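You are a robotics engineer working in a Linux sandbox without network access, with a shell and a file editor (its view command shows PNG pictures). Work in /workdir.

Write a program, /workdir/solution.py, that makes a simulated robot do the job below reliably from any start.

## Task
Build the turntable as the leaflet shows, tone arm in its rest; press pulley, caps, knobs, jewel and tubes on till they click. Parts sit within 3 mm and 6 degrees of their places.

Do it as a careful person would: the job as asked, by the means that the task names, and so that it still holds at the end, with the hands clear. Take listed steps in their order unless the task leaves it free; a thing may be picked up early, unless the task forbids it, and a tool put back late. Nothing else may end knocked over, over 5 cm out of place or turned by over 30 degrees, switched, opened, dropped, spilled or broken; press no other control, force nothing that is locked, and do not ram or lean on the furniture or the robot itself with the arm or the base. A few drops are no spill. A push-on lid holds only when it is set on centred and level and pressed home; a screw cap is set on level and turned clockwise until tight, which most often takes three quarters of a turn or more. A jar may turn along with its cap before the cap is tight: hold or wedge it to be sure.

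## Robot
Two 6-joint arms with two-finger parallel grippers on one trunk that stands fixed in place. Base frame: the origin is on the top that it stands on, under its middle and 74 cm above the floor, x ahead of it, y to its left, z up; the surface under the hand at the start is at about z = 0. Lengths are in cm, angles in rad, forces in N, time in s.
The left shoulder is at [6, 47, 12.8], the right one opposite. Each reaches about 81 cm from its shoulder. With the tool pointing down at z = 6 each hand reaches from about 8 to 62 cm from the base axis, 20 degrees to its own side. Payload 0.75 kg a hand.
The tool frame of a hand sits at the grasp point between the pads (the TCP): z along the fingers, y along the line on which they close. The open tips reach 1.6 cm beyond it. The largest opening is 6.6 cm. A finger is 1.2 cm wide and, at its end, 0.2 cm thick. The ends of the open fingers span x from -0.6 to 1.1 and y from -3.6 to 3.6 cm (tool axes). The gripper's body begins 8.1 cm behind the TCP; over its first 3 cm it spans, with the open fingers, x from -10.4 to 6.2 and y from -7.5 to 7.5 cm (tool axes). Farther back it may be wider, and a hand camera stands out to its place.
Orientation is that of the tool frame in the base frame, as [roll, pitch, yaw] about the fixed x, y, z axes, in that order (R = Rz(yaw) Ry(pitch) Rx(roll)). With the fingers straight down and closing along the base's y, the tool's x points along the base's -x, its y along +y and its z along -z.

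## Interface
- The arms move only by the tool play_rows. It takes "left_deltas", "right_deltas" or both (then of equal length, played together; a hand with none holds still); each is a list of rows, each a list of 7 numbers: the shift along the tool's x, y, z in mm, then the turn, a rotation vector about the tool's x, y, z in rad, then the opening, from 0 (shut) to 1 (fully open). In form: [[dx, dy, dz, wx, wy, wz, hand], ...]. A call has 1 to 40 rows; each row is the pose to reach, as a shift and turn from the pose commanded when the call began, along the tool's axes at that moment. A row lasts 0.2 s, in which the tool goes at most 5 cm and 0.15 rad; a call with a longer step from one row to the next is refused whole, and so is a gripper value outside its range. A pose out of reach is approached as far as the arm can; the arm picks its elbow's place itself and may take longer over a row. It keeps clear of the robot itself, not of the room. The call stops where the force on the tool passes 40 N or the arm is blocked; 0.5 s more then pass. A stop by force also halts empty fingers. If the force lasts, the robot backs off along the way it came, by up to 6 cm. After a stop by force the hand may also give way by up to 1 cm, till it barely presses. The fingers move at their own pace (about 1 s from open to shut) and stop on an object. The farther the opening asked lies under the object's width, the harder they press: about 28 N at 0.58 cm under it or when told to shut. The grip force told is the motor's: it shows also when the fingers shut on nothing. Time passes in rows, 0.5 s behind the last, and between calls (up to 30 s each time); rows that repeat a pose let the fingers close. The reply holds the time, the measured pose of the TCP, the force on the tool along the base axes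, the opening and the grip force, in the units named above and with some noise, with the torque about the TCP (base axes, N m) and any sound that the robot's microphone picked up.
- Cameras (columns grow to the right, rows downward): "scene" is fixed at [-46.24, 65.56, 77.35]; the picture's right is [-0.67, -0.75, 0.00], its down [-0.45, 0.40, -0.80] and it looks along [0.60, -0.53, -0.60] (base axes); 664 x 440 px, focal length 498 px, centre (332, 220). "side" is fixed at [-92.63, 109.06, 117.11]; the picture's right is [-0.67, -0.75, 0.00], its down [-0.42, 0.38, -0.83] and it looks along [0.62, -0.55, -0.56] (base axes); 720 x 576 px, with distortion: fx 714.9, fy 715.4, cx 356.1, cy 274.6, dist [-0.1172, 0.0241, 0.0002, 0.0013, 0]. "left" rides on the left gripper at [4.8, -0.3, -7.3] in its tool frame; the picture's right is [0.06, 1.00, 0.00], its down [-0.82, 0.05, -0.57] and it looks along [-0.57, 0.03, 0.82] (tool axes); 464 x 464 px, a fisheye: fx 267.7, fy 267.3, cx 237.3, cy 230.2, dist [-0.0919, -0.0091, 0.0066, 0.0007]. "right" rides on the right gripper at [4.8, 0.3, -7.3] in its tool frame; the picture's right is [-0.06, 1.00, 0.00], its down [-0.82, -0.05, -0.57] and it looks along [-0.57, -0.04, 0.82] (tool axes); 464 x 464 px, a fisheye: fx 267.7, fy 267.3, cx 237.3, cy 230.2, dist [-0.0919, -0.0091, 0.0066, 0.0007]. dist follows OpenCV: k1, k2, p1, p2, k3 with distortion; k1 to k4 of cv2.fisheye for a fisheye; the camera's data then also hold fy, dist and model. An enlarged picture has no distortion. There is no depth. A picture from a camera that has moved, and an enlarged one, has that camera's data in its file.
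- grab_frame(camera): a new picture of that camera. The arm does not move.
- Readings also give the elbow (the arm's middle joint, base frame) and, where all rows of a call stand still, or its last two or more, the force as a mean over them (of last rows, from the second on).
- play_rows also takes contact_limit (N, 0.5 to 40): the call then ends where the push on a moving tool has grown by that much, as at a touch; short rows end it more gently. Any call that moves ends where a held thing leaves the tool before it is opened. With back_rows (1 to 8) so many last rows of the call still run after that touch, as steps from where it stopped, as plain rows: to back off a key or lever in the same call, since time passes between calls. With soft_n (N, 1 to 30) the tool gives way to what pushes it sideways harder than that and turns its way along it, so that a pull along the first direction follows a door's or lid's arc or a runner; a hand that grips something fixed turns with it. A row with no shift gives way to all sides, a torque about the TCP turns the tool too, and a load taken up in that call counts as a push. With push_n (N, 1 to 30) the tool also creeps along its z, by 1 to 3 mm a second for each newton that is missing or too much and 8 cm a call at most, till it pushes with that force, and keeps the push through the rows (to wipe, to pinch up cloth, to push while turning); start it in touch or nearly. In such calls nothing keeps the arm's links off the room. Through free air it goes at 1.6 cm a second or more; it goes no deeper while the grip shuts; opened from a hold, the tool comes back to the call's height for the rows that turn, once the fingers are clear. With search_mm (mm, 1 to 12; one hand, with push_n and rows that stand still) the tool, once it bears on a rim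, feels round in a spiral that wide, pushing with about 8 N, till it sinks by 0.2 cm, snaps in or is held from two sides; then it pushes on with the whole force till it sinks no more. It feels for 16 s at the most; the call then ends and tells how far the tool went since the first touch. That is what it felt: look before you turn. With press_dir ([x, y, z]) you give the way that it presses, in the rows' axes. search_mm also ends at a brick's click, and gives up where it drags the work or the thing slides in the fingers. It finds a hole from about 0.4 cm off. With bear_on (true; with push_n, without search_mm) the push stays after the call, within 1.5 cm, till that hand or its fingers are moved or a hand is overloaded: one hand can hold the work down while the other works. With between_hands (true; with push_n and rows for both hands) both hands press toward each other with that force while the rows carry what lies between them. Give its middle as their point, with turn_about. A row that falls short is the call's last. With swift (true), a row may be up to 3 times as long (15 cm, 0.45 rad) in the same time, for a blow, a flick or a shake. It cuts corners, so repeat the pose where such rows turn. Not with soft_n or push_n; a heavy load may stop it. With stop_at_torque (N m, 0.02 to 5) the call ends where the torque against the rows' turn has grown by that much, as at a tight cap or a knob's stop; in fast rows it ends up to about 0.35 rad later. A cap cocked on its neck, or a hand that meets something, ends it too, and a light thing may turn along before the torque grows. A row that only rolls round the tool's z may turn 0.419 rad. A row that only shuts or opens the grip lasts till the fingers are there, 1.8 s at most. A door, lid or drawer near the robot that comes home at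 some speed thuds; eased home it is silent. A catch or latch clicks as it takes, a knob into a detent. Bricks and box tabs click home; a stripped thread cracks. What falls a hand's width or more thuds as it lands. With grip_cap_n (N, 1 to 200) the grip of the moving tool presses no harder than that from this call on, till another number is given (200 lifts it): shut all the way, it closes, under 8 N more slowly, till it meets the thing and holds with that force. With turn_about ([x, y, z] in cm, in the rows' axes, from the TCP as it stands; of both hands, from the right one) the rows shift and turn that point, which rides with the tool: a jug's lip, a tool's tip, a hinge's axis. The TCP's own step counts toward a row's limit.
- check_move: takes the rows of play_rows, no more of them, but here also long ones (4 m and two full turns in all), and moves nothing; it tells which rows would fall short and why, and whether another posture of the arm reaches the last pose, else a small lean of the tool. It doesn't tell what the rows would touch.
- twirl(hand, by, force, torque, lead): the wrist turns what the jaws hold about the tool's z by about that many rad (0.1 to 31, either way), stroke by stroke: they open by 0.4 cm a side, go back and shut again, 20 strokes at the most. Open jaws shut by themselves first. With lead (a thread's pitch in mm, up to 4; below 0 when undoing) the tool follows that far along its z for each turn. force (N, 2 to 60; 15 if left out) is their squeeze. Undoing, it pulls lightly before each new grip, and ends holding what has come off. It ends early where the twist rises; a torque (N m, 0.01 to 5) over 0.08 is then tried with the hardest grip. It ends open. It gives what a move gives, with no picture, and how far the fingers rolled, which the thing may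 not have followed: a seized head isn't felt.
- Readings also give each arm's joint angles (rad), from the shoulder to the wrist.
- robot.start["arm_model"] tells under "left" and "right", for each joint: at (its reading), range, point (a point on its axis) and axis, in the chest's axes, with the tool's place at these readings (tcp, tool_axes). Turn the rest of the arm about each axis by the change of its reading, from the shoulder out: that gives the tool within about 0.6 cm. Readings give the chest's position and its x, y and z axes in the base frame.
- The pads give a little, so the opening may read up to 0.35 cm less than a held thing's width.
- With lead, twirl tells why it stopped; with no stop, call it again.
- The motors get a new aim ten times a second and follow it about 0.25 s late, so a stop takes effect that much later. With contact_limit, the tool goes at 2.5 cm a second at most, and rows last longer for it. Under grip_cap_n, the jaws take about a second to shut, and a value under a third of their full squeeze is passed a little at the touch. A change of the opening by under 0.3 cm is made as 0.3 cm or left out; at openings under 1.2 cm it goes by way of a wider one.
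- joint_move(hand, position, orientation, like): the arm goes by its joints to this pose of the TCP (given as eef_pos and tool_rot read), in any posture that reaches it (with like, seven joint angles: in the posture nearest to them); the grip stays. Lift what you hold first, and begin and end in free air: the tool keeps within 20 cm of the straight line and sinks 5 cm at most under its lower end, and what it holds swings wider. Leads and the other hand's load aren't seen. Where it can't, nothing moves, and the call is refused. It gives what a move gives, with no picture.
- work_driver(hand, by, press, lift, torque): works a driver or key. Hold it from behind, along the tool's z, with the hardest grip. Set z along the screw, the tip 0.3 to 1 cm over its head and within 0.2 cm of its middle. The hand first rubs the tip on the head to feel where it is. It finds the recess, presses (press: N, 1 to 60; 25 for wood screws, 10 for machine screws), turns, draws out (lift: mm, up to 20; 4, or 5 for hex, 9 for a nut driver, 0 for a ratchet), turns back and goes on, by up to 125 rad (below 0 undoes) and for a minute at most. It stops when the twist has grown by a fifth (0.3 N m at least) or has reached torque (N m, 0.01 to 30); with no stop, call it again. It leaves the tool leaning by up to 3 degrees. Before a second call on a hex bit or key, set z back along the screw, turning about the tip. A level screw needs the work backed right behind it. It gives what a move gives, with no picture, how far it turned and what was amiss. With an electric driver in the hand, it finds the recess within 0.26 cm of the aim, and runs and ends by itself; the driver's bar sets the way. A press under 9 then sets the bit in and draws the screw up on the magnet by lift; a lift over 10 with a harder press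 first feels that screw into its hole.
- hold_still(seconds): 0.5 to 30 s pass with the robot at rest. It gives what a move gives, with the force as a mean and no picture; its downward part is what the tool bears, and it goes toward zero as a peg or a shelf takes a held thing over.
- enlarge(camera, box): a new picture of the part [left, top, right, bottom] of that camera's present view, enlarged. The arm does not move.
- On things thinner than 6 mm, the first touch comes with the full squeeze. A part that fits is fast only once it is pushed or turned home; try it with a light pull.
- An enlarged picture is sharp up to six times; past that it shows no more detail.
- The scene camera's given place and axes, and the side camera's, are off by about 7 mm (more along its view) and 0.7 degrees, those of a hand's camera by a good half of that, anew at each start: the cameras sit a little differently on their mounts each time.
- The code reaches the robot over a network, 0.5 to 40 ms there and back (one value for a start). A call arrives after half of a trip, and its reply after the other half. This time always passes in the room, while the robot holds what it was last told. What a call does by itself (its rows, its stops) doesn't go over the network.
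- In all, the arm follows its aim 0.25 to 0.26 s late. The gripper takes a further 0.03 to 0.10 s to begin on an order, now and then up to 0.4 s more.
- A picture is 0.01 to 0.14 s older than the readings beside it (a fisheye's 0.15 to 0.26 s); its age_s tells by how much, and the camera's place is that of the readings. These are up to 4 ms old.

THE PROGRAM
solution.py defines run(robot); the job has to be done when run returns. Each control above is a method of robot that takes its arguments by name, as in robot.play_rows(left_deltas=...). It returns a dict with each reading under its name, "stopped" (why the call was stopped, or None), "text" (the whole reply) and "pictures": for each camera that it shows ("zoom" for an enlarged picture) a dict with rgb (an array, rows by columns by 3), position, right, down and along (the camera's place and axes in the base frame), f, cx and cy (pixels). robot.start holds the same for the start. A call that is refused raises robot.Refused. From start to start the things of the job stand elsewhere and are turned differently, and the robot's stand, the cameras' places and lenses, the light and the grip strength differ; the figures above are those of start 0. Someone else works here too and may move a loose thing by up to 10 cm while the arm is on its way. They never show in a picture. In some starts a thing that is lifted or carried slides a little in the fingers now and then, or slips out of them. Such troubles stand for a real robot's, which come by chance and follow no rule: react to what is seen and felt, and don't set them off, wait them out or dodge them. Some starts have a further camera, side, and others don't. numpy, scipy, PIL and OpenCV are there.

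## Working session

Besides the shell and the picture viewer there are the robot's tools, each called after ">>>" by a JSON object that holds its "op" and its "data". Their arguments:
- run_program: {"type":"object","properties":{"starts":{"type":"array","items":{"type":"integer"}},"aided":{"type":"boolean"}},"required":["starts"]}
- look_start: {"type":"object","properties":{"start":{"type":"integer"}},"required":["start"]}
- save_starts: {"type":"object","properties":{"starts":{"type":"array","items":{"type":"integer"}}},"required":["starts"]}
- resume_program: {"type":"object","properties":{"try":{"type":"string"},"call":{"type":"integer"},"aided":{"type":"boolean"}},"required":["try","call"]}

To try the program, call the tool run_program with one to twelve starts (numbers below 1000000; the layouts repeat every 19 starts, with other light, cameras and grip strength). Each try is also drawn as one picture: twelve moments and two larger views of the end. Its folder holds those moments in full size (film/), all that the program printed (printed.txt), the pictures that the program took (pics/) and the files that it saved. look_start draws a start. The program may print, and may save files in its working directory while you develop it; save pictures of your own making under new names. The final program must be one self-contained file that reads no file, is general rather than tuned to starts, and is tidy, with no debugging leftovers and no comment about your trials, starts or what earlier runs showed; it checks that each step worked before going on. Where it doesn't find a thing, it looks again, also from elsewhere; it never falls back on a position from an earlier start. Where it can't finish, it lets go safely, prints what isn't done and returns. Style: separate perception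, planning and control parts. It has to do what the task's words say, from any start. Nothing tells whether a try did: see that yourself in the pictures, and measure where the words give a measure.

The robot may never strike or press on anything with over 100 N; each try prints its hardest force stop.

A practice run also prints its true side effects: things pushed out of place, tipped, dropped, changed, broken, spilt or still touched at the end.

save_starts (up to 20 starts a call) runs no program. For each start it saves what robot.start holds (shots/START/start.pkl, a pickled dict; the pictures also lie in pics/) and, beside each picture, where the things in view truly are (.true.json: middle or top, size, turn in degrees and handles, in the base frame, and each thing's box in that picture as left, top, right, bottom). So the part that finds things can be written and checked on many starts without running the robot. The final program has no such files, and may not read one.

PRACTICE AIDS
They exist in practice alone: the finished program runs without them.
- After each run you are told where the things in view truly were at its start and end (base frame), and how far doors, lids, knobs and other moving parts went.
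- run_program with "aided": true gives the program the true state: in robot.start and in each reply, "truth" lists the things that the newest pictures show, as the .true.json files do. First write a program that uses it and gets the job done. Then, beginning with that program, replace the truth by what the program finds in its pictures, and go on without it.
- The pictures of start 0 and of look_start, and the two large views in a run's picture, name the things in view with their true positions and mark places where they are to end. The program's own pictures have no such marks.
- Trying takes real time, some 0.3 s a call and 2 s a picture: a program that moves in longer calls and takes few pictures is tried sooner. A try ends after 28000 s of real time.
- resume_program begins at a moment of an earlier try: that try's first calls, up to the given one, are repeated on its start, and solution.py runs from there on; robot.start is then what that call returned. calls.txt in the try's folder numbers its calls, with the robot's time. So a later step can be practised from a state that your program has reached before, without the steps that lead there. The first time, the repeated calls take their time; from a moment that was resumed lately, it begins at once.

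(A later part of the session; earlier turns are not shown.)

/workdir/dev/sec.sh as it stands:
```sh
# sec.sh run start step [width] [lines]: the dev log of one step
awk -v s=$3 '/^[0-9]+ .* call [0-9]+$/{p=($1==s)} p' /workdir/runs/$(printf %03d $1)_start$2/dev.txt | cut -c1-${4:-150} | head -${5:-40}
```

>>> {"op": "run_program", "data": {"starts": [60,61,62,63,64,65,66,67,68,69,70,71]}}

```text
start 60: the program ran to its end; ended at 2872 s after 1339 calls; force stops 0; side effects: none; picture: runs/044_start60/film.png
truly, at the start (base frame, cm): turntable plinth middle [30.0, 13.2, 5.5], turned -88.0 degrees; motor middle [13.0, 11.6, 2.3], turned -114.0 degrees; idler wheel middle [8.5, 35.1, 0.5], turned -22.0 degrees; thrust bearing middle [13.9, 69.9, 0.6], turned 71.0 degrees; drive drum middle [10.0, 26.0, 1.3], turned -65.0 degrees; platter middle [32.1, 55.2, 1.9], turned 12.0 degrees; counterweight middle [28.1, -16.4, 0.7], turned -57.0 degrees; arm rest middle [36.4, -10.7, 2.9], turned -108.0 degrees; arm pillar middle [17.4, -35.7, 2.9], turned -147.0 degrees; capacitor middle [43.6, -11.9, 1.9], turned 98.0 degrees; tone arm middle [22.1, -7.5, 1.6], turned -93.0 degrees; motor pulley middle [34.5, -17.0, 0.7], turned 150.0 degrees; idler cap middle [54.2, -16.2, 0.6], turned 130.0 degrees; spindle cap middle [15.7, -27.4, 0.7], turned -48.0 degrees; lamp jewel middle [20.0, -22.0, 0.7], turned 141.0 degrees; plain knob middle [8.4, 4.4, 0.9], turned 167.0 degrees
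truly, at the end (base frame, cm): turntable plinth middle [30.0, 13.1, 5.5], turned -88.0 degrees; motor middle [30.1, 25.9, 4.5], turned -98.0 degrees; idler wheel middle [32.1, 24.3, 6.5], turned 54.0 degrees; thrust bearing middle [30.2, 20.1, 5.2], turned -61.0 degrees; drive drum middle [30.3, 20.1, 7.0], turned -63.0 degrees; platter middle [30.3, 20.2, 8.1], turned -47.0 degrees; counterweight middle [28.1, -16.4, 0.7], turned -57.0 degrees; arm rest middle [26.7, 6.8, 7.5], turned -89.0 degrees; arm pillar middle [17.4, -35.7, 2.9], turned -147.0 degrees; capacitor middle [38.9, 12.2, 6.5], turned 115.0 degrees; tone arm middle [14.2, -3.0, 1.6], turned -179.0 degrees; motor pulley middle [30.1, 25.9, 6.5], turned -179.0 degrees; idler cap middle [32.1, 24.3, 7.5], turned -107.0 degrees; spindle cap middle [30.3, 20.1, 10.8], turned -150.0 degrees; lamp jewel middle [21.1, 11.0, 5.5], turned 128.0 degrees; plain knob middle [21.2, 27.7, 5.7], turned 124.0 degrees
Not done: arm pillar, tone arm, counterweight

start 61: the program ran to its end; ended at 947 s after 511 calls; force stops 0; side effects: none; picture: runs/044_start61/film.png
truly, at the start (base frame, cm): turntable plinth middle [32.3, 10.2, 5.5], turned -91.0 degrees; motor middle [19.8, 53.1, 2.3], turned 27.0 degrees; idler wheel middle [16.9, 30.5, 0.5], turned 99.0 degrees; thrust bearing middle [16.6, 60.0, 0.6], turned -35.0 degrees; drive drum middle [27.1, 42.6, 1.3], turned -82.0 degrees; platter middle [48.2, 42.0, 1.9], turned 177.0 degrees; counterweight middle [14.1, -2.9, 0.7], turned -59.0 degrees; arm rest middle [44.5, -18.7, 2.9], turned 179.0 degrees; arm pillar middle [9.8, -24.6, 2.9], turned -119.0 degrees; capacitor middle [14.6, -33.2, 1.9], turned -85.0 degrees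; tone arm middle [32.7, -18.3, 1.6], turned 56.0 degrees; motor pulley middle [37.2, -33.5, 0.7], turned -163.0 degrees; idler cap middle [16.2, -20.5, 0.6], turned -30.0 degrees; spindle cap middle [13.0, -16.1, 0.7], turned 110.0 degrees; lamp jewel middle [23.7, -48.3, 0.7], turned -19.0 degrees; plain knob middle [48.9, -13.1, 0.9], turned 180.0 degrees
truly, at the end (base frame, cm): turntable plinth middle [32.2, 10.1, 5.5], turned -92.0 degrees; motor middle [33.1, 22.9, 4.5], turned -66.0 degrees; idler wheel middle [35.0, 21.2, 6.5], turned 82.0 degrees; thrust bearing middle [32.9, 17.1, 5.2], turned -156.0 degrees; drive drum middle [32.9, 17.1, 7.0], turned -138.0 degrees; platter middle [32.9, 17.1, 8.1], turned 131.0 degrees; counterweight middle [40.9, 3.8, 11.0], turned -2.0 degrees; arm rest middle [28.6, 4.0, 7.5], turned -90.0 degrees; arm pillar middle [37.5, 3.8, 7.5], turned 154.0 degrees; capacitor middle [41.0, 8.7, 6.5], turned -86.0 degrees; tone arm middle [32.0, 3.8, 10.1], turned -91.0 degrees; motor pulley middle [33.1, 22.9, 6.5], turned -90.0 degrees; idler cap middle [35.0, 21.2, 7.5], turned -46.0 degrees; spindle cap middle [32.9, 17.1, 10.8], turned 154.0 degrees; lamp jewel middle [23.2, 8.6, 5.5], turned -8.0 degrees; plain knob middle [23.6, -3.4, 5.7], turned 118.0 degrees
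The turntable is built.

start 62: the program ran to its end; ended at 965 s after 541 calls; force stops 0; side effects: none; picture: runs/044_start62/film.png
truly, at the start (base frame, cm): turntable plinth middle [31.7, -4.7, 5.5], turned -160.0 degrees; motor middle [8.3, 34.5, 2.3], turned -125.0 degrees; idler wheel middle [27.0, 43.7, 0.5], turned -177.0 degrees; thrust bearing middle [15.7, 22.9, 0.6], turned -32.0 degrees; drive drum middle [42.2, 45.4, 1.3], turned 101.0 degrees; platter middle [34.7, 26.2, 1.9], turned -82.0 degrees; counterweight middle [33.5, -43.6, 0.7], turned -118.0 degrees; arm rest middle [26.4, -49.7, 2.9], turned 9.0 degrees; arm pillar middle [27.7, -56.2, 2.9], turned -79.0 degrees; capacitor middle [33.0, -32.3, 1.9], turned 84.0 degrees; tone arm middle [33.5, -23.8, 1.6], turned -90.0 degrees; motor pulley middle [20.8, -43.2, 0.7], turned -142.0 degrees; idler cap middle [21.8, -54.8, 0.6], turned -118.0 degrees; spindle cap middle [31.3, -27.7, 0.7], turned -153.0 degrees; lamp jewel middle [40.8, -41.5, 0.7], turned 120.0 degrees; plain knob middle [45.7, -32.6, 0.9], turned -56.0 degrees
truly, at the end (base frame, cm): turntable plinth middle [31.7, -4.7, 5.5], turned -160.0 degrees; motor middle [43.9, -0.8, 4.5], turned 43.0 degrees; idler wheel middle [43.0, -3.2, 6.5], turned -83.0 degrees; thrust bearing middle [38.4, -2.8, 5.2], turned -11.0 degrees; drive drum middle [38.4, -2.8, 7.0], turned 46.0 degrees; platter middle [38.4, -2.8, 8.1], turned -108.0 degrees; counterweight middle [28.9, -15.2, 11.0], turned -24.0 degrees; arm rest middle [24.6, -3.6, 7.5], turned 21.0 degrees; arm pillar middle [27.7, -12.0, 7.5], turned -74.0 degrees; capacitor middle [33.6, -13.4, 6.5], turned 102.0 degrees; tone arm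 middle [25.9, -6.9, 10.1], turned -160.0 degrees; motor pulley middle [43.9, -0.8, 6.5], turned 103.0 degrees; idler cap middle [43.0, -3.2, 7.5], turned -178.0 degrees; spindle cap middle [38.4, -2.8, 10.8], turned 119.0 degrees; lamp jewel middle [26.9, 3.1, 5.5], turned -176.0 degrees; plain knob middle [17.4, -5.9, 5.7], turned 7.0 degrees
The turntable is built.

start 63: the program ran to its end; ended at 1293 s after 671 calls; force stops 0; side effects: none; picture: runs/044_start63/film.png
truly, at the start (base frame, cm): turntable plinth middle [27.7, 1.6, 5.5], turned -90.0 degrees; motor middle [43.7, 4.3, 2.3], turned -121.0 degrees; idler wheel middle [45.0, 21.0, 0.5], turned -161.0 degrees; thrust bearing middle [12.7, 17.6, 0.6], turned 155.0 degrees; drive drum middle [20.2, 45.6, 1.3], turned 72.0 degrees; platter middle [51.9, 36.8, 1.9], turned -78.0 degrees; counterweight middle [22.3, -29.3, 0.7], turned 117.0 degrees; arm rest middle [23.3, -55.6, 2.9], turned -122.0 degrees; arm pillar middle [35.4, -59.1, 2.9], turned 58.0 degrees; capacitor middle [46.6, -31.2, 1.9], turned 40.0 degrees; tone arm middle [22.4, -19.5, 1.6], turned -92.0 degrees; motor pulley middle [24.8, -34.2, 0.7], turned 94.0 degrees; idler cap middle [44.4, -53.2, 0.6], turned -165.0 degrees; spindle cap middle [27.1, -25.7, 0.7], turned -121.0 degrees; lamp jewel middle [23.1, -49.6, 0.7], turned 137.0 degrees; plain knob middle [34.7, -27.3, 0.9], turned -105.0 degrees
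truly, at the end (base frame, cm): turntable plinth middle [27.7, 1.5, 5.5], turned -90.0 degrees; motor middle [28.1, 14.3, 4.5], turned -32.0 degrees; idler wheel middle [30.0, 12.7, 6.5], turned 153.0 degrees; thrust bearing middle [28.2, 8.5, 5.2], turned 170.0 degrees; drive drum middle [28.2, 8.5, 7.0], turned -3.0 degrees; platter middle [28.2, 8.6, 8.1], turned -123.0 degrees; counterweight middle [36.6, -4.7, 11.0], turned 88.0 degrees; arm rest middle [24.3, -4.7, 7.5], turned -90.0 degrees; arm pillar middle [33.2, -4.6, 7.5], turned 149.0 degrees; capacitor middle [36.5, 0.4, 6.5], turned 86.0 degrees; tone arm middle [27.7, -4.6, 10.1], turned -90.0 degrees; idler cap middle [30.1, 12.7, 7.5], turned -15.0 degrees; spindle cap middle [28.2, 8.5, 10.8], turned -75.0 degrees; lamp jewel middle [18.7, -0.3, 5.5], turned -117.0 degrees; plain knob middle [24.0, -12.3, 5.7], turned -76.0 degrees; plain knob middle [19.3, 16.4, 5.7], turned 75.0 degrees
The turntable is built.

start 64: the program ran to its end; ended at 1070 s after 571 calls; force stops 0; side effects: none; picture: runs/044_start64/film.png
truly, at the start (base frame, cm): turntable plinth middle [32.0, 8.0, 5.5], turned -90.0 degrees; motor middle [21.1, 49.0, 2.3], turned -122.0 degrees; idler wheel middle [12.6, 26.1, 0.5], turned -95.0 degrees; thrust bearing middle [18.6, 40.3, 0.6], turned 65.0 degrees; drive drum middle [10.9, 18.4, 1.3], turned -74.0 degrees; platter middle [40.6, 44.0, 1.9], turned 41.0 degrees; counterweight middle [12.7, -26.4, 0.7], turned -100.0 degrees; arm rest middle [17.9, -3.0, 2.9], turned -141.0 degrees; arm pillar middle [24.4, -15.4, 2.9], turned -176.0 degrees; capacitor middle [55.7, -27.4, 1.9], turned -103.0 degrees; tone arm middle [45.8,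 3.4, 1.6], turned -180.0 degrees; motor pulley middle [9.9, 12.3, 0.7], turned 38.0 degrees; idler cap middle [43.1, -30.7, 0.6], turned -44.0 degrees; spindle cap middle [10.6, -17.9, 0.7], turned -53.0 degrees; lamp jewel middle [15.8, -16.5, 0.7], turned -109.0 degrees; plain knob middle [33.2, -19.3, 0.9], turned 51.0 degrees
truly, at the end (base frame, cm): turntable plinth middle [32.0, 7.9, 5.5], turned -90.0 degrees; motor middle [32.5, 20.7, 4.5], turned 163.0 degrees; idler wheel middle [34.5, 19.0, 6.5], turned -94.0 degrees; thrust bearing middle [32.5, 14.9, 5.2], turned 34.0 degrees; drive drum middle [32.5, 14.9, 7.0], turned -75.0 degrees; platter middle [32.5, 15.0, 8.1], turned -4.0 degrees; counterweight middle [40.7, 1.6, 11.0], turned 161.0 degrees; arm rest middle [28.4, 1.7, 7.5], turned -90.0 degrees; arm pillar middle [37.4, 1.7, 7.5], turned -178.0 degrees; capacitor middle [40.7, 6.7, 6.5], turned -12.0 degrees; tone arm middle [31.9, 1.7, 10.1], turned -90.0 degrees; motor pulley middle [32.5, 20.7, 6.5], turned 65.0 degrees; spindle cap middle [32.5, 14.9, 10.8], turned -22.0 degrees; lamp jewel middle [23.0, 6.2, 5.5], turned 144.0 degrees; plain knob middle [28.1, -5.8, 5.7], turned 67.0 degrees; plain knob middle [23.7, 22.9, 5.7], turned 1.0 degrees
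The turntable is built.

start 65: the program ran to its end; ended at 932 s after 510 calls; force stops 0; side effects: none; picture: runs/044_start65/film.png
truly, at the start (base frame, cm): turntable plinth middle [25.2, 0.2, 5.5], turned 180.0 degrees; motor middle [25.6, 17.2, 2.3], turned 148.0 degrees; idler wheel middle [16.5, 25.7, 0.5], turned 45.0 degrees; thrust bearing middle [3.2, 28.1, 0.6], turned 14.0 degrees; drive drum middle [20.4, 55.2, 1.3], turned -24.0 degrees; platter middle [34.5, 36.6, 1.9], turned 154.0 degrees; counterweight middle [13.6, -24.5, 0.7], turned -68.0 degrees; arm rest middle [24.4, -23.9, 2.9], turned 179.0 degrees; arm pillar middle [20.7, -42.3, 2.9], turned -117.0 degrees; capacitor middle [31.4, -23.8, 1.9], turned 173.0 degrees; tone arm middle [34.3, -14.8, 1.6], turned -91.0 degrees; motor pulley middle [42.2, -32.0, 0.7], turned 38.0 degrees; idler cap middle [35.1, -29.4, 0.6], turned -49.0 degrees; spindle cap middle [35.4, -35.4, 0.7], turned 122.0 degrees; lamp jewel middle [26.9, -20.0, 0.7], turned -102.0 degrees; plain knob middle [42.4, -20.4, 0.9], turned 162.0 degrees
truly, at the end (base frame, cm): turntable plinth middle [25.2, 0.2, 5.5], turned 180.0 degrees; motor middle [37.9, -0.3, 4.5], turned 118.0 degrees; idler wheel middle [36.3, -2.2, 6.5], turned -75.0 degrees; thrust bearing middle [32.2, -0.4, 5.2], turned 60.0 degrees; drive drum middle [32.2, -0.3, 7.0], turned -113.0 degrees; platter middle [32.2, -0.3, 8.1], turned 79.0 degrees; counterweight middle [19.0, -8.7, 11.0], turned -66.0 degrees; arm rest middle [19.0, 3.7, 7.5], turned 180.0 degrees; arm pillar middle [19.0, -5.3, 7.5], turned -57.0 degrees; capacitor middle [23.9, -8.6, 6.5], turned -171.0 degrees; tone arm middle [19.0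, 0.1, 10.1], turned 179.0 degrees; idler cap middle [36.3, -2.3, 7.5], turned -93.0 degrees; spindle cap middle [32.2, -0.3, 10.8], turned 79.0 degrees; lamp jewel middle [23.4, 9.2, 5.5], turned -100.0 degrees; plain knob middle [11.4, 4.0, 5.7], turned -152.0 degrees; plain knob middle [11.4, 8.4, 5.7], turned 109.0 degrees
The turntable is built.

start 66: the program ran to its end; ended at 1067 s after 559 calls; force stops 0; side effects: none; picture: runs/044_start66/film.png
truly, at the start (base frame, cm): turntable plinth middle [25.0, 12.6, 5.5], turned 4.0 degrees; motor middle [16.8, 39.0, 2.3], turned 169.0 degrees; idler wheel middle [15.3, 29.4, 0.5], turned 91.0 degrees; thrust bearing middle [27.5, 46.7, 0.6], turned -12.0 degrees; drive drum middle [20.3, 55.6, 1.3], turned -80.0 degrees; platter middle [43.3, 46.8, 1.9], turned -120.0 degrees; counterweight middle [32.8, -12.1, 0.7], turned -49.0 degrees; arm rest middle [47.0, -32.6, 2.9], turned 75.0 degrees; arm pillar middle [19.0, -10.9, 2.9], turned 36.0 degrees; capacitor middle [23.7, -46.1, 1.9], turned 169.0 degrees; tone arm middle [25.3, -33.4, 1.6], turned 142.0 degrees; motor pulley middle [43.8, -27.1, 0.7], turned 23.0 degrees; idler cap middle [49.5, -41.3, 0.6], turned -133.0 degrees; spindle cap middle [48.4, 4.1, 0.7], turned -44.0 degrees; lamp jewel middle [39.7, -29.9, 0.7], turned -178.0 degrees; plain knob middle [13.1, -5.0, 0.9], turned -157.0 degrees
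truly, at the end (base frame, cm): turntable plinth middle [24.9, 12.5, 5.5], turned 4.0 degrees; motor middle [12.1, 12.2, 4.5], turned 113.0 degrees; idler wheel middle [13.6, 14.3, 6.5], turned -10.0 degrees; drive drum middle [17.9, 12.5, 7.0], turned -166.0 degrees; platter middle [17.9, 12.6, 8.1], turned 170.0 degrees; counterweight middle [30.5, 21.7, 11.0], turned -57.0 degrees; arm rest middle [31.4, 9.5, 7.5], turned 4.0 degrees; arm pillar middle [30.8, 18.4, 7.5], turned 53.0 degrees; capacitor middle [25.5, 21.4, 6.5], turned -96.0 degrees; tone arm middle [31.2, 12.9, 10.1], turned 4.0 degrees; motor pulley middle [12.1, 12.2, 6.5], turned 70.0 degrees; idler cap middle [13.7, 14.2, 7.5], turned -87.0 degrees; spindle cap middle [17.9, 12.6, 10.9], turned -69.0 degrees; lamp jewel middle [27.3, 3.7, 5.5], turned 156.0 degrees; plain knob middle [38.9, 9.7, 5.7], turned -122.0 degrees; plain knob middle [10.6, 3.3, 5.7], turned 37.0 degrees
The turntable is built.

start 67: the program ran to its end; ended at 1041 s after 573 calls; force stops 0; side effects: none; picture: runs/044_start67/film.png
truly, at the start (base frame, cm): turntable plinth middle [35.0, 9.7, 5.5], turned -91.0 degrees; motor middle [11.8, 17.0, 2.3], turned -18.0 degrees; idler wheel middle [32.6, 51.1, 0.5], turned -177.0 degrees; thrust bearing middle [41.5, 52.7, 0.6], turned -170.0 degrees; drive drum middle [6.2, 29.0, 1.3], turned 7.0 degrees; platter middle [37.4, 38.4, 1.9], turned 93.0 degrees; counterweight middle [11.6, -28.4, 0.7], turned 28.0 degrees; arm rest middle [20.1, 3.9, 2.9], turned -165.0 degrees; arm pillar middle [20.5, -41.4, 2.9], turned 140.0 degrees; capacitor middle [24.8, -31.2, 1.9], turned -32.0 degrees; tone arm middle [52.5, -19.2, 1.6],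 turned 36.0 degrees; motor pulley middle [33.3, -16.6, 0.7], turned -76.0 degrees; idler cap middle [14.6, -6.6, 0.6], turned 40.0 degrees; spindle cap middle [19.3, -1.5, 0.7], turned 114.0 degrees; lamp jewel middle [41.9, -27.0, 0.7], turned -130.0 degrees; plain knob middle [33.5, -10.9, 0.9], turned 91.0 degrees
truly, at the end (base frame, cm): turntable plinth middle [35.0, 9.7, 5.5], turned -91.0 degrees; motor middle [35.7, 22.4, 4.5], turned -4.0 degrees; idler wheel middle [37.6, 20.8, 6.5], turned 92.0 degrees; thrust bearing middle [35.6, 16.7, 5.2], turned 99.0 degrees; drive drum middle [35.6, 16.7, 7.0], turned 21.0 degrees; platter middle [35.6, 16.7, 8.1], turned 60.0 degrees; counterweight middle [43.8, 3.4, 11.0], turned 163.0 degrees; arm rest middle [31.4, 3.5, 7.5], turned -91.0 degrees; arm pillar middle [40.4, 3.4, 7.5], turned -26.0 degrees; capacitor middle [43.8, 8.3, 6.5], turned 56.0 degrees; tone arm middle [34.9, 3.5, 10.1], turned -91.0 degrees; motor pulley middle [35.7, 22.4, 6.5], turned -93.0 degrees; idler cap middle [37.6, 20.8, 7.5], turned 23.0 degrees; spindle cap middle [35.6, 16.7, 10.8], turned 144.0 degrees; lamp jewel middle [26.0, 8.0, 5.5], turned -70.0 degrees; plain knob middle [31.0, -4.1, 5.7], turned 74.0 degrees
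The turntable is built.

start 68: the program ran to its end; ended at 1042 s after 550 calls; force stops 0; side effects: none; picture: runs/044_start68/film.png
truly, at the start (base frame, cm): turntable plinth middle [33.9, 8.2, 5.5], turned -96.0 degrees; motor middle [29.7, 44.0, 2.3], turned -75.0 degrees; idler wheel middle [5.2, 25.9, 0.5], turned 177.0 degrees; thrust bearing middle [30.1, 61.6, 0.6], turned -163.0 degrees; drive drum middle [16.0, 23.1, 1.3], turned -11.0 degrees; platter middle [45.5, 43.0, 1.9], turned 70.0 degrees; counterweight middle [40.8, -33.1, 0.7], turned -73.0 degrees; arm rest middle [13.7, -15.3, 2.9], turned -127.0 degrees; arm pillar middle [27.6, -24.1, 2.9], turned -119.0 degrees; capacitor middle [10.1, -10.9, 1.9], turned 73.0 degrees; tone arm middle [34.0, -14.0, 1.6], turned -94.0 degrees; motor pulley middle [9.0, -20.1, 0.7], turned -55.0 degrees; idler cap middle [48.1, -19.8, 0.6], turned -132.0 degrees; spindle cap middle [41.8, -19.8, 0.7], turned -116.0 degrees; lamp jewel middle [9.6, -25.2, 0.7], turned -22.0 degrees; plain knob middle [8.3, -5.3, 0.9], turned 94.0 degrees
truly, at the end (base frame, cm): turntable plinth middle [33.9, 8.1, 5.5], turned -96.0 degrees; motor middle [35.8, 20.8, 4.5], turned -141.0 degrees; idler wheel middle [37.5, 18.9, 6.5], turned -174.0 degrees; thrust bearing middle [35.1, 15.0, 5.2], turned 86.0 degrees; drive drum middle [35.1, 15.0, 7.0], turned -33.0 degrees; platter middle [35.1, 15.0, 8.1], turned 19.0 degrees; counterweight middle [41.9, 1.0, 11.0], turned -80.0 degrees; arm rest middle [29.7, 2.3, 7.5], turned -97.0 degrees; arm pillar middle [38.6, 1.3, 7.5], turned -113.0 degrees; capacitor middle [42.4, 6.0, 6.5], turned 112.0 degrees; tone arm middle [33.2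, 1.9, 10.1], turned -96.0 degrees; motor pulley middle [35.8, 20.8, 6.5], turned -58.0 degrees; idler cap middle [37.5, 18.9, 7.5], turned -108.0 degrees; spindle cap middle [35.1, 15.0, 10.8], turned -47.0 degrees; lamp jewel middle [24.7, 7.3, 5.5], turned -87.0 degrees; plain knob middle [27.2, 23.8, 5.7], turned 73.0 degrees
The turntable is built.

start 69: the program ran to its end; ended at 2424 s after 959 calls; force stops 0; side effects: none; picture: runs/044_start69/film.png
truly, at the start (base frame, cm): turntable plinth middle [32.8, 10.2, 5.5], turned -91.0 degrees; motor middle [12.3, 24.0, 2.3], turned 99.0 degrees; idler wheel middle [17.1, 32.8, 0.5], turned 1.0 degrees; thrust bearing middle [25.1, 42.3, 0.6], turned -21.0 degrees; drive drum middle [38.7, 53.8, 1.3], turned 55.0 degrees; platter middle [38.0, 38.5, 1.9], turned -90.0 degrees; counterweight middle [17.2, 3.8, 0.7], turned 102.0 degrees; arm rest middle [43.1, -21.1, 2.9], turned -168.0 degrees; arm pillar middle [25.3, -19.6, 2.9], turned 131.0 degrees; capacitor middle [24.2, -45.7, 1.9], turned -151.0 degrees; tone arm middle [47.3, 12.9, 1.6], turned 180.0 degrees; motor pulley middle [49.2, -1.6, 0.7], turned -137.0 degrees; idler cap middle [16.2, -31.4, 0.6], turned -47.0 degrees; spindle cap middle [40.0, -29.7, 0.7], turned -177.0 degrees; lamp jewel middle [15.4, -10.9, 0.7], turned -164.0 degrees; plain knob middle [32.4, -42.2, 0.9], turned -14.0 degrees
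truly, at the end (base frame, cm): turntable plinth middle [32.7, 10.3, 5.5], turned -91.0 degrees; motor middle [33.4, 23.0, 4.5], turned 124.0 degrees; idler wheel middle [35.3, 21.4, 6.5], turned -30.0 degrees; drive drum middle [33.4, 17.2, 7.0], turned -36.0 degrees; platter middle [33.3, 17.3, 8.1], turned -121.0 degrees; counterweight middle [17.2, 3.8, 0.7], turned 102.0 degrees; arm rest middle [29.1, 4.1, 7.5], turned -91.0 degrees; arm pillar middle [38.1, 3.9, 7.5], turned 130.0 degrees; capacitor middle [41.5, 8.9, 6.5], turned -47.0 degrees; tone arm middle [46.2, 11.0, 1.6], turned 174.0 degrees; idler cap middle [35.4, 21.3, 7.5], turned -50.0 degrees; spindle cap middle [33.4, 17.2, 10.8], turned -103.0 degrees; lamp jewel middle [23.7, 8.6, 5.5], turned -179.0 degrees; plain knob middle [28.7, -3.5, 5.7], turned 31.0 degrees; plain knob middle [24.7, 25.3, 5.7], turned 99.0 degrees; plain knob middle [24.3, -3.4, 5.7], turned -17.0 degrees
Not done: tone arm, counterweight

start 70: the program ran to its end; ended at 945 s after 509 calls; force stops 0; side effects: none; picture: runs/044_start70/film.png
truly, at the start (base frame, cm): turntable plinth middle [22.1, 5.3, 5.5], turned 101.0 degrees; motor middle [1.6, 20.6, 2.3], turned -151.0 degrees; idler wheel middle [19.0, 32.9, 0.5], turned 161.0 degrees; thrust bearing middle [42.2, 51.7, 0.6], turned 45.0 degrees; drive drum middle [26.5, 53.2, 1.3], turned 121.0 degrees; platter middle [39.2, 36.3, 1.9], turned 98.0 degrees; counterweight middle [40.2, -2.1, 0.7], turned -44.0 degrees; arm rest middle [34.5, -33.8, 2.9], turned -158.0 degrees; arm pillar middle [27.1, -51.3, 2.9], turned 133.0 degrees; capacitor middle [26.9, -36.6, 1.9], turned -137.0 degrees; tone arm middle [47.3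, -20.7, 1.6], turned -173.0 degrees; motor pulley middle [22.8, -21.7, 0.7], turned 13.0 degrees; idler cap middle [34.3, -23.5, 0.6], turned 129.0 degrees; spindle cap middle [9.8, -19.8, 0.7], turned 113.0 degrees; lamp jewel middle [19.6, -40.9, 0.7], turned -128.0 degrees; plain knob middle [27.0, -20.1, 0.9], turned -118.0 degrees
truly, at the end (base frame, cm): turntable plinth middle [22.1, 5.4, 5.5], turned 101.0 degrees; motor middle [24.0, -7.2, 4.5], turned -111.0 degrees; idler wheel middle [21.8, -6.0, 6.5], turned 142.0 degrees; thrust bearing middle [22.9, -1.6, 5.2], turned -34.0 degrees; drive drum middle [22.9, -1.6, 7.0], turned 41.0 degrees; platter middle [22.9, -1.5, 8.1], turned 48.0 degrees; counterweight middle [12.2, 9.8, 11.0], turned -168.0 degrees; arm rest middle [24.3, 12.2, 7.5], turned -79.0 degrees; arm pillar middle [15.5, 10.4, 7.5], turned -129.0 degrees; capacitor middle [13.2, 4.8, 6.5], turned -82.0 degrees; tone arm middle [20.9, 11.4, 10.1], turned 101.0 degrees; motor pulley middle [24.0, -7.2, 6.5], turned 68.0 degrees; idler cap middle [21.8, -6.0, 7.5], turned -178.0 degrees; spindle cap middle [22.9, -1.6, 10.8], turned 94.0 degrees; lamp jewel middle [30.6, 8.9, 5.5], turned 63.0 degrees; plain knob middle [27.5, 20.5, 5.7], turned -93.0 degrees
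The turntable is built.

start 71: the program ran to its end; ended at 962 s after 542 calls; force stops 0; side effects: none; picture: runs/044_start71/film.png
truly, at the start (base frame, cm): turntable plinth middle [31.7, -2.1, 5.5], turned -89.0 degrees; motor middle [23.3, 18.4, 2.3], turned -179.0 degrees; idler wheel middle [14.3, 5.5, 0.5], turned -17.0 degrees; thrust bearing middle [32.3, 18.7, 0.6], turned 39.0 degrees; drive drum middle [28.4, 34.8, 1.3], turned -30.0 degrees; platter middle [48.2, 39.0, 1.9], turned 82.0 degrees; counterweight middle [32.5, -23.4, 0.7], turned 154.0 degrees; arm rest middle [43.0, -26.9, 2.9], turned -3.0 degrees; arm pillar middle [47.6, -13.8, 2.9], turned -141.0 degrees; capacitor middle [26.9, -58.2, 1.9], turned -158.0 degrees; tone arm middle [9.9, -17.1, 1.6], turned 143.0 degrees; motor pulley middle [32.3, -29.5, 0.7], turned -8.0 degrees; idler cap middle [34.9, -52.9, 0.6], turned 2.0 degrees; spindle cap middle [42.6, -42.6, 0.7], turned -36.0 degrees; lamp jewel middle [4.7, -28.9, 0.7], turned 126.0 degrees; plain knob middle [30.3, -34.7, 0.9], turned -175.0 degrees
truly, at the end (base frame, cm): turntable plinth middle [31.7, -2.2, 5.5], turned -89.0 degrees; motor middle [32.0, 10.6, 4.5], turned -178.0 degrees; idler wheel middle [33.9, 9.0, 6.5], turned -17.0 degrees; thrust bearing middle [32.1, 4.8, 5.2], turned 26.0 degrees; drive drum middle [32.1, 4.8, 7.0], turned -75.0 degrees; platter middle [32.0, 4.8, 8.1], turned 38.0 degrees; counterweight middle [40.5, -8.3, 11.0], turned 111.0 degrees; arm rest middle [28.3, -8.5, 7.5], turned 91.0 degrees; arm pillar middle [37.2, -8.3, 7.5], turned -140.0 degrees; capacitor middle [40.5, -3.2, 6.5], turned -82.0 degrees; tone arm middle [31.7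, -8.4, 10.1], turned -89.0 degrees; motor pulley middle [32.0, 10.6, 6.5], turned 23.0 degrees; idler cap middle [33.9, 9.0, 7.5], turned 47.0 degrees; spindle cap middle [32.1, 4.8, 10.8], turned 26.0 degrees; lamp jewel middle [22.7, -4.1, 5.5], turned 125.0 degrees; plain knob middle [28.1, -16.1, 5.7], turned -145.0 degrees
The turntable is built.
```

```bash
cd /workdir && head -40 runs/044_start60/dev.txt | cut -c1-170; echo ......; bash dev/sec.sh 44 60 17 150 70
```

```text
  hint tube t90 [19.4, -6.1, 1.1]  e0.34 c0.53 g0.48=0.42 call 52
 search survey 20 -> [] calls 63
0 motor call 65
 move tone arm right -90 0 up relay [21.76, -7.57, 1.46] cost 2.27 cpu 3
 hover 0.62 [21.76, -7.53, 1.55]
 held 0.46 [-0.0, 0.0, 0.09] [-0.0, -1.0, -0.0]
 move  left 0 0 up seat [12.85, 11.61, 2.37] cost 1.14 cpu 0
 hover 0.63 [12.71, 11.58, 2.33]
 held 0.45 [-0.05, 0.0, -0.09] [0.0, 1.0, -0.0]
 down [0.03, -0.02, 2.69] [1.96, 0.97, 0.22] [0.04, 0.0]
 press -1,0,3 (4,0,22)  2,-1,2 (2,0,21)  -3,2,-1 (1,1,21)  
 after 0.56 0.3 [-0.0, 0.01, 0.38] [-1.0, -0.0, 0.0]
1 motor pulley call 104
 move  right 0 0 up relay [34.45, -16.88, 0.69] cost 2.68 cpu 2
 hover 0.75 [34.36, -16.89, 0.72]
 held 0.52 [-0.06, -0.0, -0.08] [-0.0, -0.0, -0.0]
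 move  left 0 12 up seat [20.97, -11.05, 0.68] cost 1.56 cpu 0
 hover 0.76 [20.84, -11.14, 0.73]
 held 0.36 [-0.13, -0.0, -0.05] [0.0, 1.0, -0.0]
 down [0.0, 0.02, 1.21] [0.51, 0.15] [0.11, -0.03]
 press 1,0,5 (11,-3,15)  2,-1,1 (-1,4,6)  3,-3,10 (-4,6,1)  4,-4,12 (-4,8,0)  0,-1,0 (-3,6,4)  
 after 0.47 0.18 [0.0, 0.0, -0.05] [-0.0, 0.0, -0.0]
 poke Poke(side='left', hold=Hold(width=0.0, height=0.0, spin=0, frame=None, risk=0.0, endwise=False, slope=0.28), tilt=0)
 press 0,0,6 (5,-7,21)  0,1,9 (0,-8,18)  0,0,15 (-5,-12,14)  2,-1,18 (-5,-15,8) snap 0,2,1 (-2,-14,11)  CLICK
2 idler wheel call 150
 move  left 0 -20 up seat [8.25, 35.07, 0.52] cost 1.72 cpu 0
 hover 0.7 [8.12, 35.03, 0.53]
 held 0.55 [0.02, 0.01, -0.01] [0.0, -0.0, 0.0]
 down [0.01, 0.01, 2.05] [0.99, 0.09] [-0.01, -0.02]
 press 1,-1,2 (-1,-2,9)  0,0,10 (0,-2,5)  0,0,-1 (-4,3,7)  
 after 0.59 0.23 [-0.03, -0.03, 0.06] [1.0, -1.0, -0.0]
3 thrust bearing call 166
 move  left 0 0 up seat [13.39, 70.05, 0.6] cost 1.13 cpu 0
 hover 0.73 [13.45, 69.99, 0.6]
 held 0.53 [-0.05, 0.01, -0.09] [0.0, -0.0, -0.0]
 down [0.0, -0.06, 6.74] [5.88, 4.69, 3.46, 2.29, 1.19, 0.02] [0.02, -0.03]
 press 0,-2,2 (2,-3,2)  0,0,9 (0,-1,0)  -1,1,0 (0,0,0)  
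 after 0.68 0.43 [-0.03, 0.0, -0.01] [-0.0, -1.0, -0.0]
4 drive drum call 186
 move  left 0 0 up seat [9.74, 26.04, 1.29] cost 1.0 cpu 0
......
17 arm pillar call 523
 move  right 0 20 up seat [17.25, -35.56, 2.87] cost 1.62 cpu 0
 hover 0.73 [17.17, -35.66, 2.92]
   ! short 528 pick hed as far as the arm can: row 11 (row 11: the arm would meet the robot's body; short by 0.3 cm and 0.0 rad) | right joints allow 
arm pillar: the right arm was stopped; trying again
   jump right 531 [-0.26, -0.18, -1.2, -0.09, 0.13, -0.04]
  hint arm pillar t0 [17.2, -35.7, 2.9]  e0.64 c0.80 g0.83=0.72 call 535
  hint arm pillar t0 [17.1, -35.7, 2.9]  e0.48 c0.99 g0.98=0.69 call 539
 search search_tiles ['arm pillar'] -> ['arm pillar'] calls 0
  hint arm pillar t0 [17.3, -35.7, 2.9]  e0.57 c0.92 g0.84=0.71 call 547
  hint arm pillar t0 [17.2, -35.5, 2.9]  e0.54 c0.95 g0.92=0.71 call 553
  hint arm pillar t0 [17.3, -35.7, 2.9]  e0.58 c0.88 g0.85=0.71 call 567
  hint arm pillar t0 [17.1, -35.6, 2.9]  e0.60 c0.89 g0.91=0.73 call 573
  hint arm pillar t0 [17.1, -35.6, 2.9]  e0.58 c0.99 g0.89=0.74 call 580
  hint arm pillar t90 [45.7, -4.6, 1.3]  e0.28 c0.87 g0.89=0.49 call 596
  hint arm pillar t90 [45.7, -4.0, 1.3]  e0.23 c0.83 g0.96=0.45 call 597
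  hint arm pillar t90 [45.8, 3.4, 1.3]  e0.23 c0.77 g0.93=0.44 call 598
  verdict 1 arm pillar t90 [46.6, -4.5, 1.3]  0.41 0.06 call 601
  verdict 2 arm pillar t90 [46.6, -4.5, 1.3]  0.38 0.04 call 605
  verdict 3 arm pillar t90 [46.6, -4.5, 1.3]  0.36 0.05 call 608
  verdict 3 arm pillar t90 [46.6, -4.5, 1.3]  0.36 0.04 call 608
  verdict 1 arm pillar t90 [45.7, -4.2, 1.3]  0.35 0.03 call 611
  verdict 2 arm pillar t90 [46.6, -5.5, 1.3]  0.36 0.01 call 615
  verdict 3 arm pillar t90 [46.6, -5.5, 1.3]  0.41 0.06 call 618
  verdict 3 arm pillar t90 [46.6, -5.5, 1.3]  0.41 0.06 call 618
  verdict 4 arm pillar t90 [46.5, -4.4, 1.3]  0.39 0.05 call 622
  verdict 5 arm pillar t90 [46.6, -5.5, 1.3]  0.39 0.05 call 626
  verdict 1 arm pillar t90 [46.6, 6.5, 1.3]  0.47 0.09 call 629
  verdict 2 arm pillar t90 [45.8, 1.4, 1.3]  0.36 0.01 call 633
  verdict 3 arm pillar t90 [46.6, 5.3, 1.3]  0.42 0.07 call 636
  verdict 3 arm pillar t90 [46.6, 5.3, 1.3]  0.42 0.07 call 636
  verdict 4 arm pillar t90 [46.6, 5.3, 1.3]  0.41 0.07 call 640
  verdict 5 arm pillar t108 [47.0, 5.5, 1.6]  0.4 0.06 call 644
  hint arm pillar t90 [38.3, 24.1, 10.1]  e0.29 c0.98 g0.18=0.38 call 677
  verdict 1 arm rest t0 [36.7, 24.0, 11.7]  0.38 0.01 call 680
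  verdict 2 arm rest t0 [36.7, 24.0, 11.7]  0.27 0.01 call 683
  verdict 3 arm pillar t90 [37.1, 23.2, 10.0]  0.24 0.0 call 686
  verdict 3 arm pillar t90 [37.1, 23.2, 10.0]  0.24 0.0 call 686
  hint arm pillar t90 [46.1, 31.9, 1.3]  e0.20 c0.84 g0.99=0.43 call 689
  verdict 1 motor t0 [46.9, 33.1, 2.3]  0.36 0.03 call 695
  verdict 2 arm pillar t90 [47.1, 31.8, 1.3]  0.3 0.0 call 698
  verdict 3 arm pillar t90 [46.7, 32.0, 1.3]  0.39 0.07 call 701
  verdict 3 arm pillar t112 [47.3, 32.0, 1.4]  0.41 0.02 call 701
  verdict 4 arm pillar t90 [46.7, 32.0, 1.3]  0.4 0.02 call 704
  verdict 5 arm pillar t69 [47.5, 31.4, 2.3]  0.39 0.0 call 707
 search search_tiles ['arm pillar'] -> ['arm pillar'] calls 126
  hint arm pillar t0 [17.3, -35.6, 2.9]  e0.54 c0.91 g0.89=0.69 call 711
  hint arm pillar t90 [47.0, 24.3, 1.3]  e0.20 c0.79 g0.95=0.41 call 719
  verdict 1 arm pillar t0 [47.8, 25.7, 2.9]  0.4 0.06 call 722
  verdict 2 arm pillar t0 [47.8, 25.7, 2.9]  0.38 0.05 call 725
  verdict 3 arm pillar t0 [47.8, 25.7, 2.9]  0.37 0.04 call 728
  verdict 3 arm pillar t0 [47.8, 25.7, 2.9]  0.37 0.04 call 728
  verdict 4 arm pillar t0 [47.8, 25.7, 2.9]  0.36 0.04 call 731
  hint arm pillar t0 [17.1, -35.6, 2.9]  e0.58 c0.95 g0.95=0.74 call 737
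  hint arm pillar t0 [17.2, -35.6, 2.9]  e0.60 c0.98 g0.93=0.76 call 745
  hint arm pillar t0 [17.1, -35.6, 2.9]  e0.60 c0.99 g0.91=0.75 call 760
  hint arm pillar t90 [46.6, -5.7, 1.3]  e0.28 c0.37 g0.95=0.39 call 792
  hint arm pillar t90 [49.3, -7.4, 1.3]  e0.27 c0.50 g0.91=0.41 call 793
  verdict 1 arm pillar t90 [48.8, -7.2, 1.3]  0.28 0.01 call 797
  hint arm pillar t90 [26.2, 11.8, 5.9]  e0.26 c0.50 g0.80=0.39 call 802
  hint arm pillar t90 [39.3, 4.7, 5.8]  e0.27 c0.85 g0.61=0.45 call 803
  verdict 1 tube t90 [41.7, 4.2, 5.7]  0.32 0.18 call 808
  verdict 2 tube t90 [41.5, 3.8, 5.6]  0.28 0.01 call 812
  verdict 3 tube t90 [41.7, 4.5, 5.4]  0.28 0.0 call 815
  verdict 3 tube t90 [41.7, 4.5, 5.4]  0.28 0.0 call 815
  verdict 1 arm pillar t0 [25.5, 10.4, 7.5]  0.24 0.02 call 818
  hint arm pillar t90 [46.7, 12.6, 1.3]  e0.15 c0.89 g1.00=0.38 call 824
  verdict 1 tube t90 [45.5, 12.9, 1.1]  0.2 0.03 call 830
  hint arm pillar t90 [46.6, 31.9, 1.3]  e0.35 c0.96 g1.00=0.58 call 846
  verdict 1 arm pillar t90 [46.8, 31.8, 1.3]  0.43 0.08 call 852
```

```bash
cd /workdir && grep -n "tone arm\|search\|trying\|  !" runs/044_start69/dev.txt | cut -c1-170 | head -90
```

```text
1: search survey 20 -> [] calls 65
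3: move tone arm left 90 0 up relay [47.61, 13.32, 1.52] cost 2.51 cpu 3
5:   ! 79 put_down stopped in row 8 (left hand): the held thing left the tool; the commanded pose is now the  None
6:motor: the left hand does not hold the part; trying again
8:  hint tone arm t0 [43.6, 15.0, 6.2]  e0.26 c0.52 g0.84=0.40 call 94
9:  hint tone arm t90 [46.0, 11.4, 1.1]  e0.30 c0.61 g0.51=0.41 call 98
10:  verdict 1 tone arm t0 [46.1, 11.6, 1.5]  0.54 0.01 call 101
11:  verdict 2 tone arm t0 [46.1, 11.6, 1.5]  0.59 0.06 call 105
12: search search_tiles ['tone arm'] -> [] calls 17
13: search find_again ['tone arm'] -> [] calls 24
17:   ! 112 insert stopped in row 8 (left hand): the held thing left the tool; the commanded pose is now the  None
18:motor: the left hand does not hold the part; trying again
23: search find_again ['motor'] -> [] calls 12
30: search find_again ['motor'] -> [] calls 10
182:18 tone arm call 674
183:tone arm: it seems to lie out of reach; trying again
184:  hint tone arm t0 [45.7, 11.5, 1.5]  e0.30 c0.65 g0.39=0.40 call 685
185:  hint tone arm t133 [53.4, 6.2, 1.2]  e0.37 c0.59 g0.99=0.51 call 687
186:  hint tone arm t133 [53.5, 6.7, 1.2]  e0.40 c0.60 g0.95=0.54 call 688
187:  hint tone arm t133 [53.5, 14.6, 1.2]  e0.31 c0.58 g0.96=0.47 call 689
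188:  verdict 1 tone arm t133 [53.2, 1.8, 1.2]  0.54 0.0 call 693
189:  verdict 2 tone arm t0 [53.9, 8.6, 1.5]  0.48 0.03 call 697
190:  verdict 3 tone arm t0 [53.9, 8.6, 1.5]  0.46 0.01 call 701
191:  verdict 3 tone arm t0 [53.9, 8.6, 1.5]  0.46 0.01 call 701
192:  verdict 4 tone arm t90 [53.5, 1.5, 1.1]  0.47 0.0 call 704
193:  verdict 5 tone arm t0 [53.6, 3.8, 1.5]  0.46 0.0 call 708
194:  verdict 1 tone arm t0 [53.9, 5.9, 1.5]  0.49 0.02 call 711
195:  verdict 2 tone arm t0 [53.8, 5.9, 1.5]  0.47 0.01 call 715
196:  verdict 3 tone arm t0 [53.8, 6.0, 1.5]  0.47 0.0 call 718
197:  verdict 3 tone arm t0 [53.8, 6.0, 1.5]  0.47 0.0 call 718
198:  verdict 4 tone arm t0 [53.7, 8.2, 1.5]  0.47 0.01 call 721
199:  verdict 5 tone arm t0 [53.8, 6.0, 1.5]  0.46 0.0 call 724
200:  verdict 1 tone arm t0 [54.0, 8.8, 1.5]  0.42 0.42 call 727
201:  verdict 2 tone arm t0 [53.9, 9.2, 1.5]  0.48 0.03 call 731
202:  verdict 3 tone arm t0 [53.9, 9.2, 1.5]  0.48 0.01 call 735
203:  verdict 3 tone arm t0 [53.9, 9.2, 1.5]  0.48 0.01 call 735
204:  verdict 4 tone arm t0 [53.9, 9.2, 1.5]  0.47 0.0 call 739
205:  verdict 5 tone arm t0 [53.9, 10.9, 1.5]  0.46 0.0 call 743
206:  verdict 1 tone arm t0 [46.4, 13.6, 1.5]  0.51 0.02 call 746
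207:  verdict 2 tone arm t0 [46.2, 11.5, 1.5]  0.53 0.02 call 750
208:  verdict 3 tone arm t0 [46.2, 11.7, 1.5]  0.49 0.01 call 754
209:  verdict 3 tone arm t0 [46.2, 11.7, 1.5]  0.49 0.01 call 754
210:  verdict 4 tone arm t0 [46.1, 11.6, 1.5]  0.51 0.04 call 757
211:  verdict 5 tone arm t0 [46.1, 11.6, 1.5]  0.51 0.04 call 760
212: search search_tiles ['tone arm'] -> [] calls 81
213: search find_again ['tone arm'] -> [] calls 86
214:tone arm: it seems to lie out of reach; trying again
215:  hint tone arm t0 [46.1, 11.5, 1.5]  e0.47 c0.65 g0.44=0.51 call 770
216:  hint tone arm t133 [53.4, 6.2, 1.2]  e0.36 c0.52 g0.98=0.49 call 772
217:  hint tone arm t133 [53.4, 5.8, 1.2]  e0.36 c0.68 g0.95=0.53 call 773
218:  verdict 1 tone arm t133 [53.4, 5.0, 1.2]  0.58 0.05 call 778
219:  verdict 2 tone arm t0 [53.8, 11.7, 1.5]  0.45 0.02 call 782
220:  verdict 3 tone arm t0 [53.8, 11.7, 1.5]  0.46 0.0 call 786
221:  verdict 3 tone arm t0 [53.8, 11.7, 1.5]  0.46 0.0 call 786
222:  verdict 4 tone arm t0 [53.9, 5.7, 1.5]  0.45 0.0 call 790
223:  verdict 5 tone arm t0 [53.7, 7.8, 1.5]  0.46 0.0 call 794
224:  verdict 1 tone arm t0 [46.3, 13.3, 1.5]  0.5 0.05 call 797
225:  verdict 2 tone arm t0 [46.3, 13.3, 1.5]  0.49 0.02 call 801
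226:  verdict 3 tone arm t0 [46.1, 11.5, 1.5]  0.46 0.0 call 805
227:  verdict 3 tone arm t0 [46.1, 11.5, 1.5]  0.46 0.0 call 805
228:  verdict 4 tone arm t0 [46.3, 13.5, 1.5]  0.46 0.02 call 808
229:  verdict 5 tone arm t0 [46.4, 13.0, 1.5]  0.44 0.01 call 811
230:  verdict 1 tone arm t133 [53.3, 5.9, 1.2]  0.53 0.0 call 814
231:  verdict 2 tone arm t0 [53.9, 6.4, 1.5]  0.47 0.04 call 818
232:  verdict 3 tone arm t0 [53.7, 7.8, 1.5]  0.47 0.04 call 822
233:  verdict 3 tone arm t0 [53.7, 7.8, 1.5]  0.47 0.04 call 822
234:  verdict 4 tone arm t0 [53.7, 3.3, 1.5]  0.46 0.02 call 826
235:  verdict 5 tone arm t0 [53.7, 7.8, 1.5]  0.46 0.01 call 830
236:  hint tone arm t0 [53.9, 21.3, 1.5]  e0.22 c0.58 g0.94=0.40 call 847
237:  verdict 1 tone arm t0 [53.8, 20.5, 1.5]  0.44 0.44 call 850
238:  verdict 2 tone arm t0 [53.3, 17.9, 1.5]  0.46 0.03 call 853
239:  verdict 3 tone arm t0 [53.8, 20.5, 1.5]  0.45 0.04 call 856
240:  verdict 3 tone arm t0 [53.8, 20.5, 1.5]  0.45 0.04 call 856
241:  verdict 4 tone arm t0 [53.3, 17.9, 1.5]  0.45 0.05 call 859
242:  verdict 5 tone arm t0 [53.3, 17.9, 1.5]  0.45 0.02 call 862
243:  hint tone arm t133 [53.2, -2.9, 1.2]  e0.40 c0.68 g1.00=0.56 call 866
244:  verdict 1 tone arm t133 [53.4, -3.0, 1.2]  0.53 0.08 call 869
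245:  verdict 2 tone arm t0 [53.6, -3.4, 1.5]  0.48 0.02 call 873
246:  verdict 3 tone arm t133 [53.4, -3.0, 1.2]  0.42 0.01 call 876
247:  verdict 3 tone arm t133 [53.4, -3.0, 1.2]  0.42 0.01 call 876
248:  verdict 4 tone arm t0 [54.0, 5.2, 1.5]  0.39 0.02 call 879
249:  verdict 5 tone arm t0 [53.6, -3.4, 1.5]  0.4 0.03 call 882
250: search search_tiles ['tone arm'] -> ['tone arm'] calls 118
251:  hint tone arm t0 [46.2, 11.4, 1.5]  e0.40 c0.89 g0.58=0.54 call 885
252:  verdict 1 tone arm t90 [46.6, 11.7, 1.1]  0.49 0.0 call 888
253:  verdict 2 tone arm t0 [46.5, 13.8, 1.5]  0.49 0.04 call 892
254:  verdict 3 tone arm t0 [46.5, 13.8, 1.5]  0.46 0.01 call 895
255:  verdict 3 tone arm t0 [46.5, 13.8, 1.5]  0.46 0.01 call 895
256:  verdict 4 tone arm t0 [53.1, 10.7, 1.5]  0.45 0.01 call 898
257:  verdict 5 tone arm t0 [53.1, 10.7, 1.5]  0.45 0.03 call 901
```

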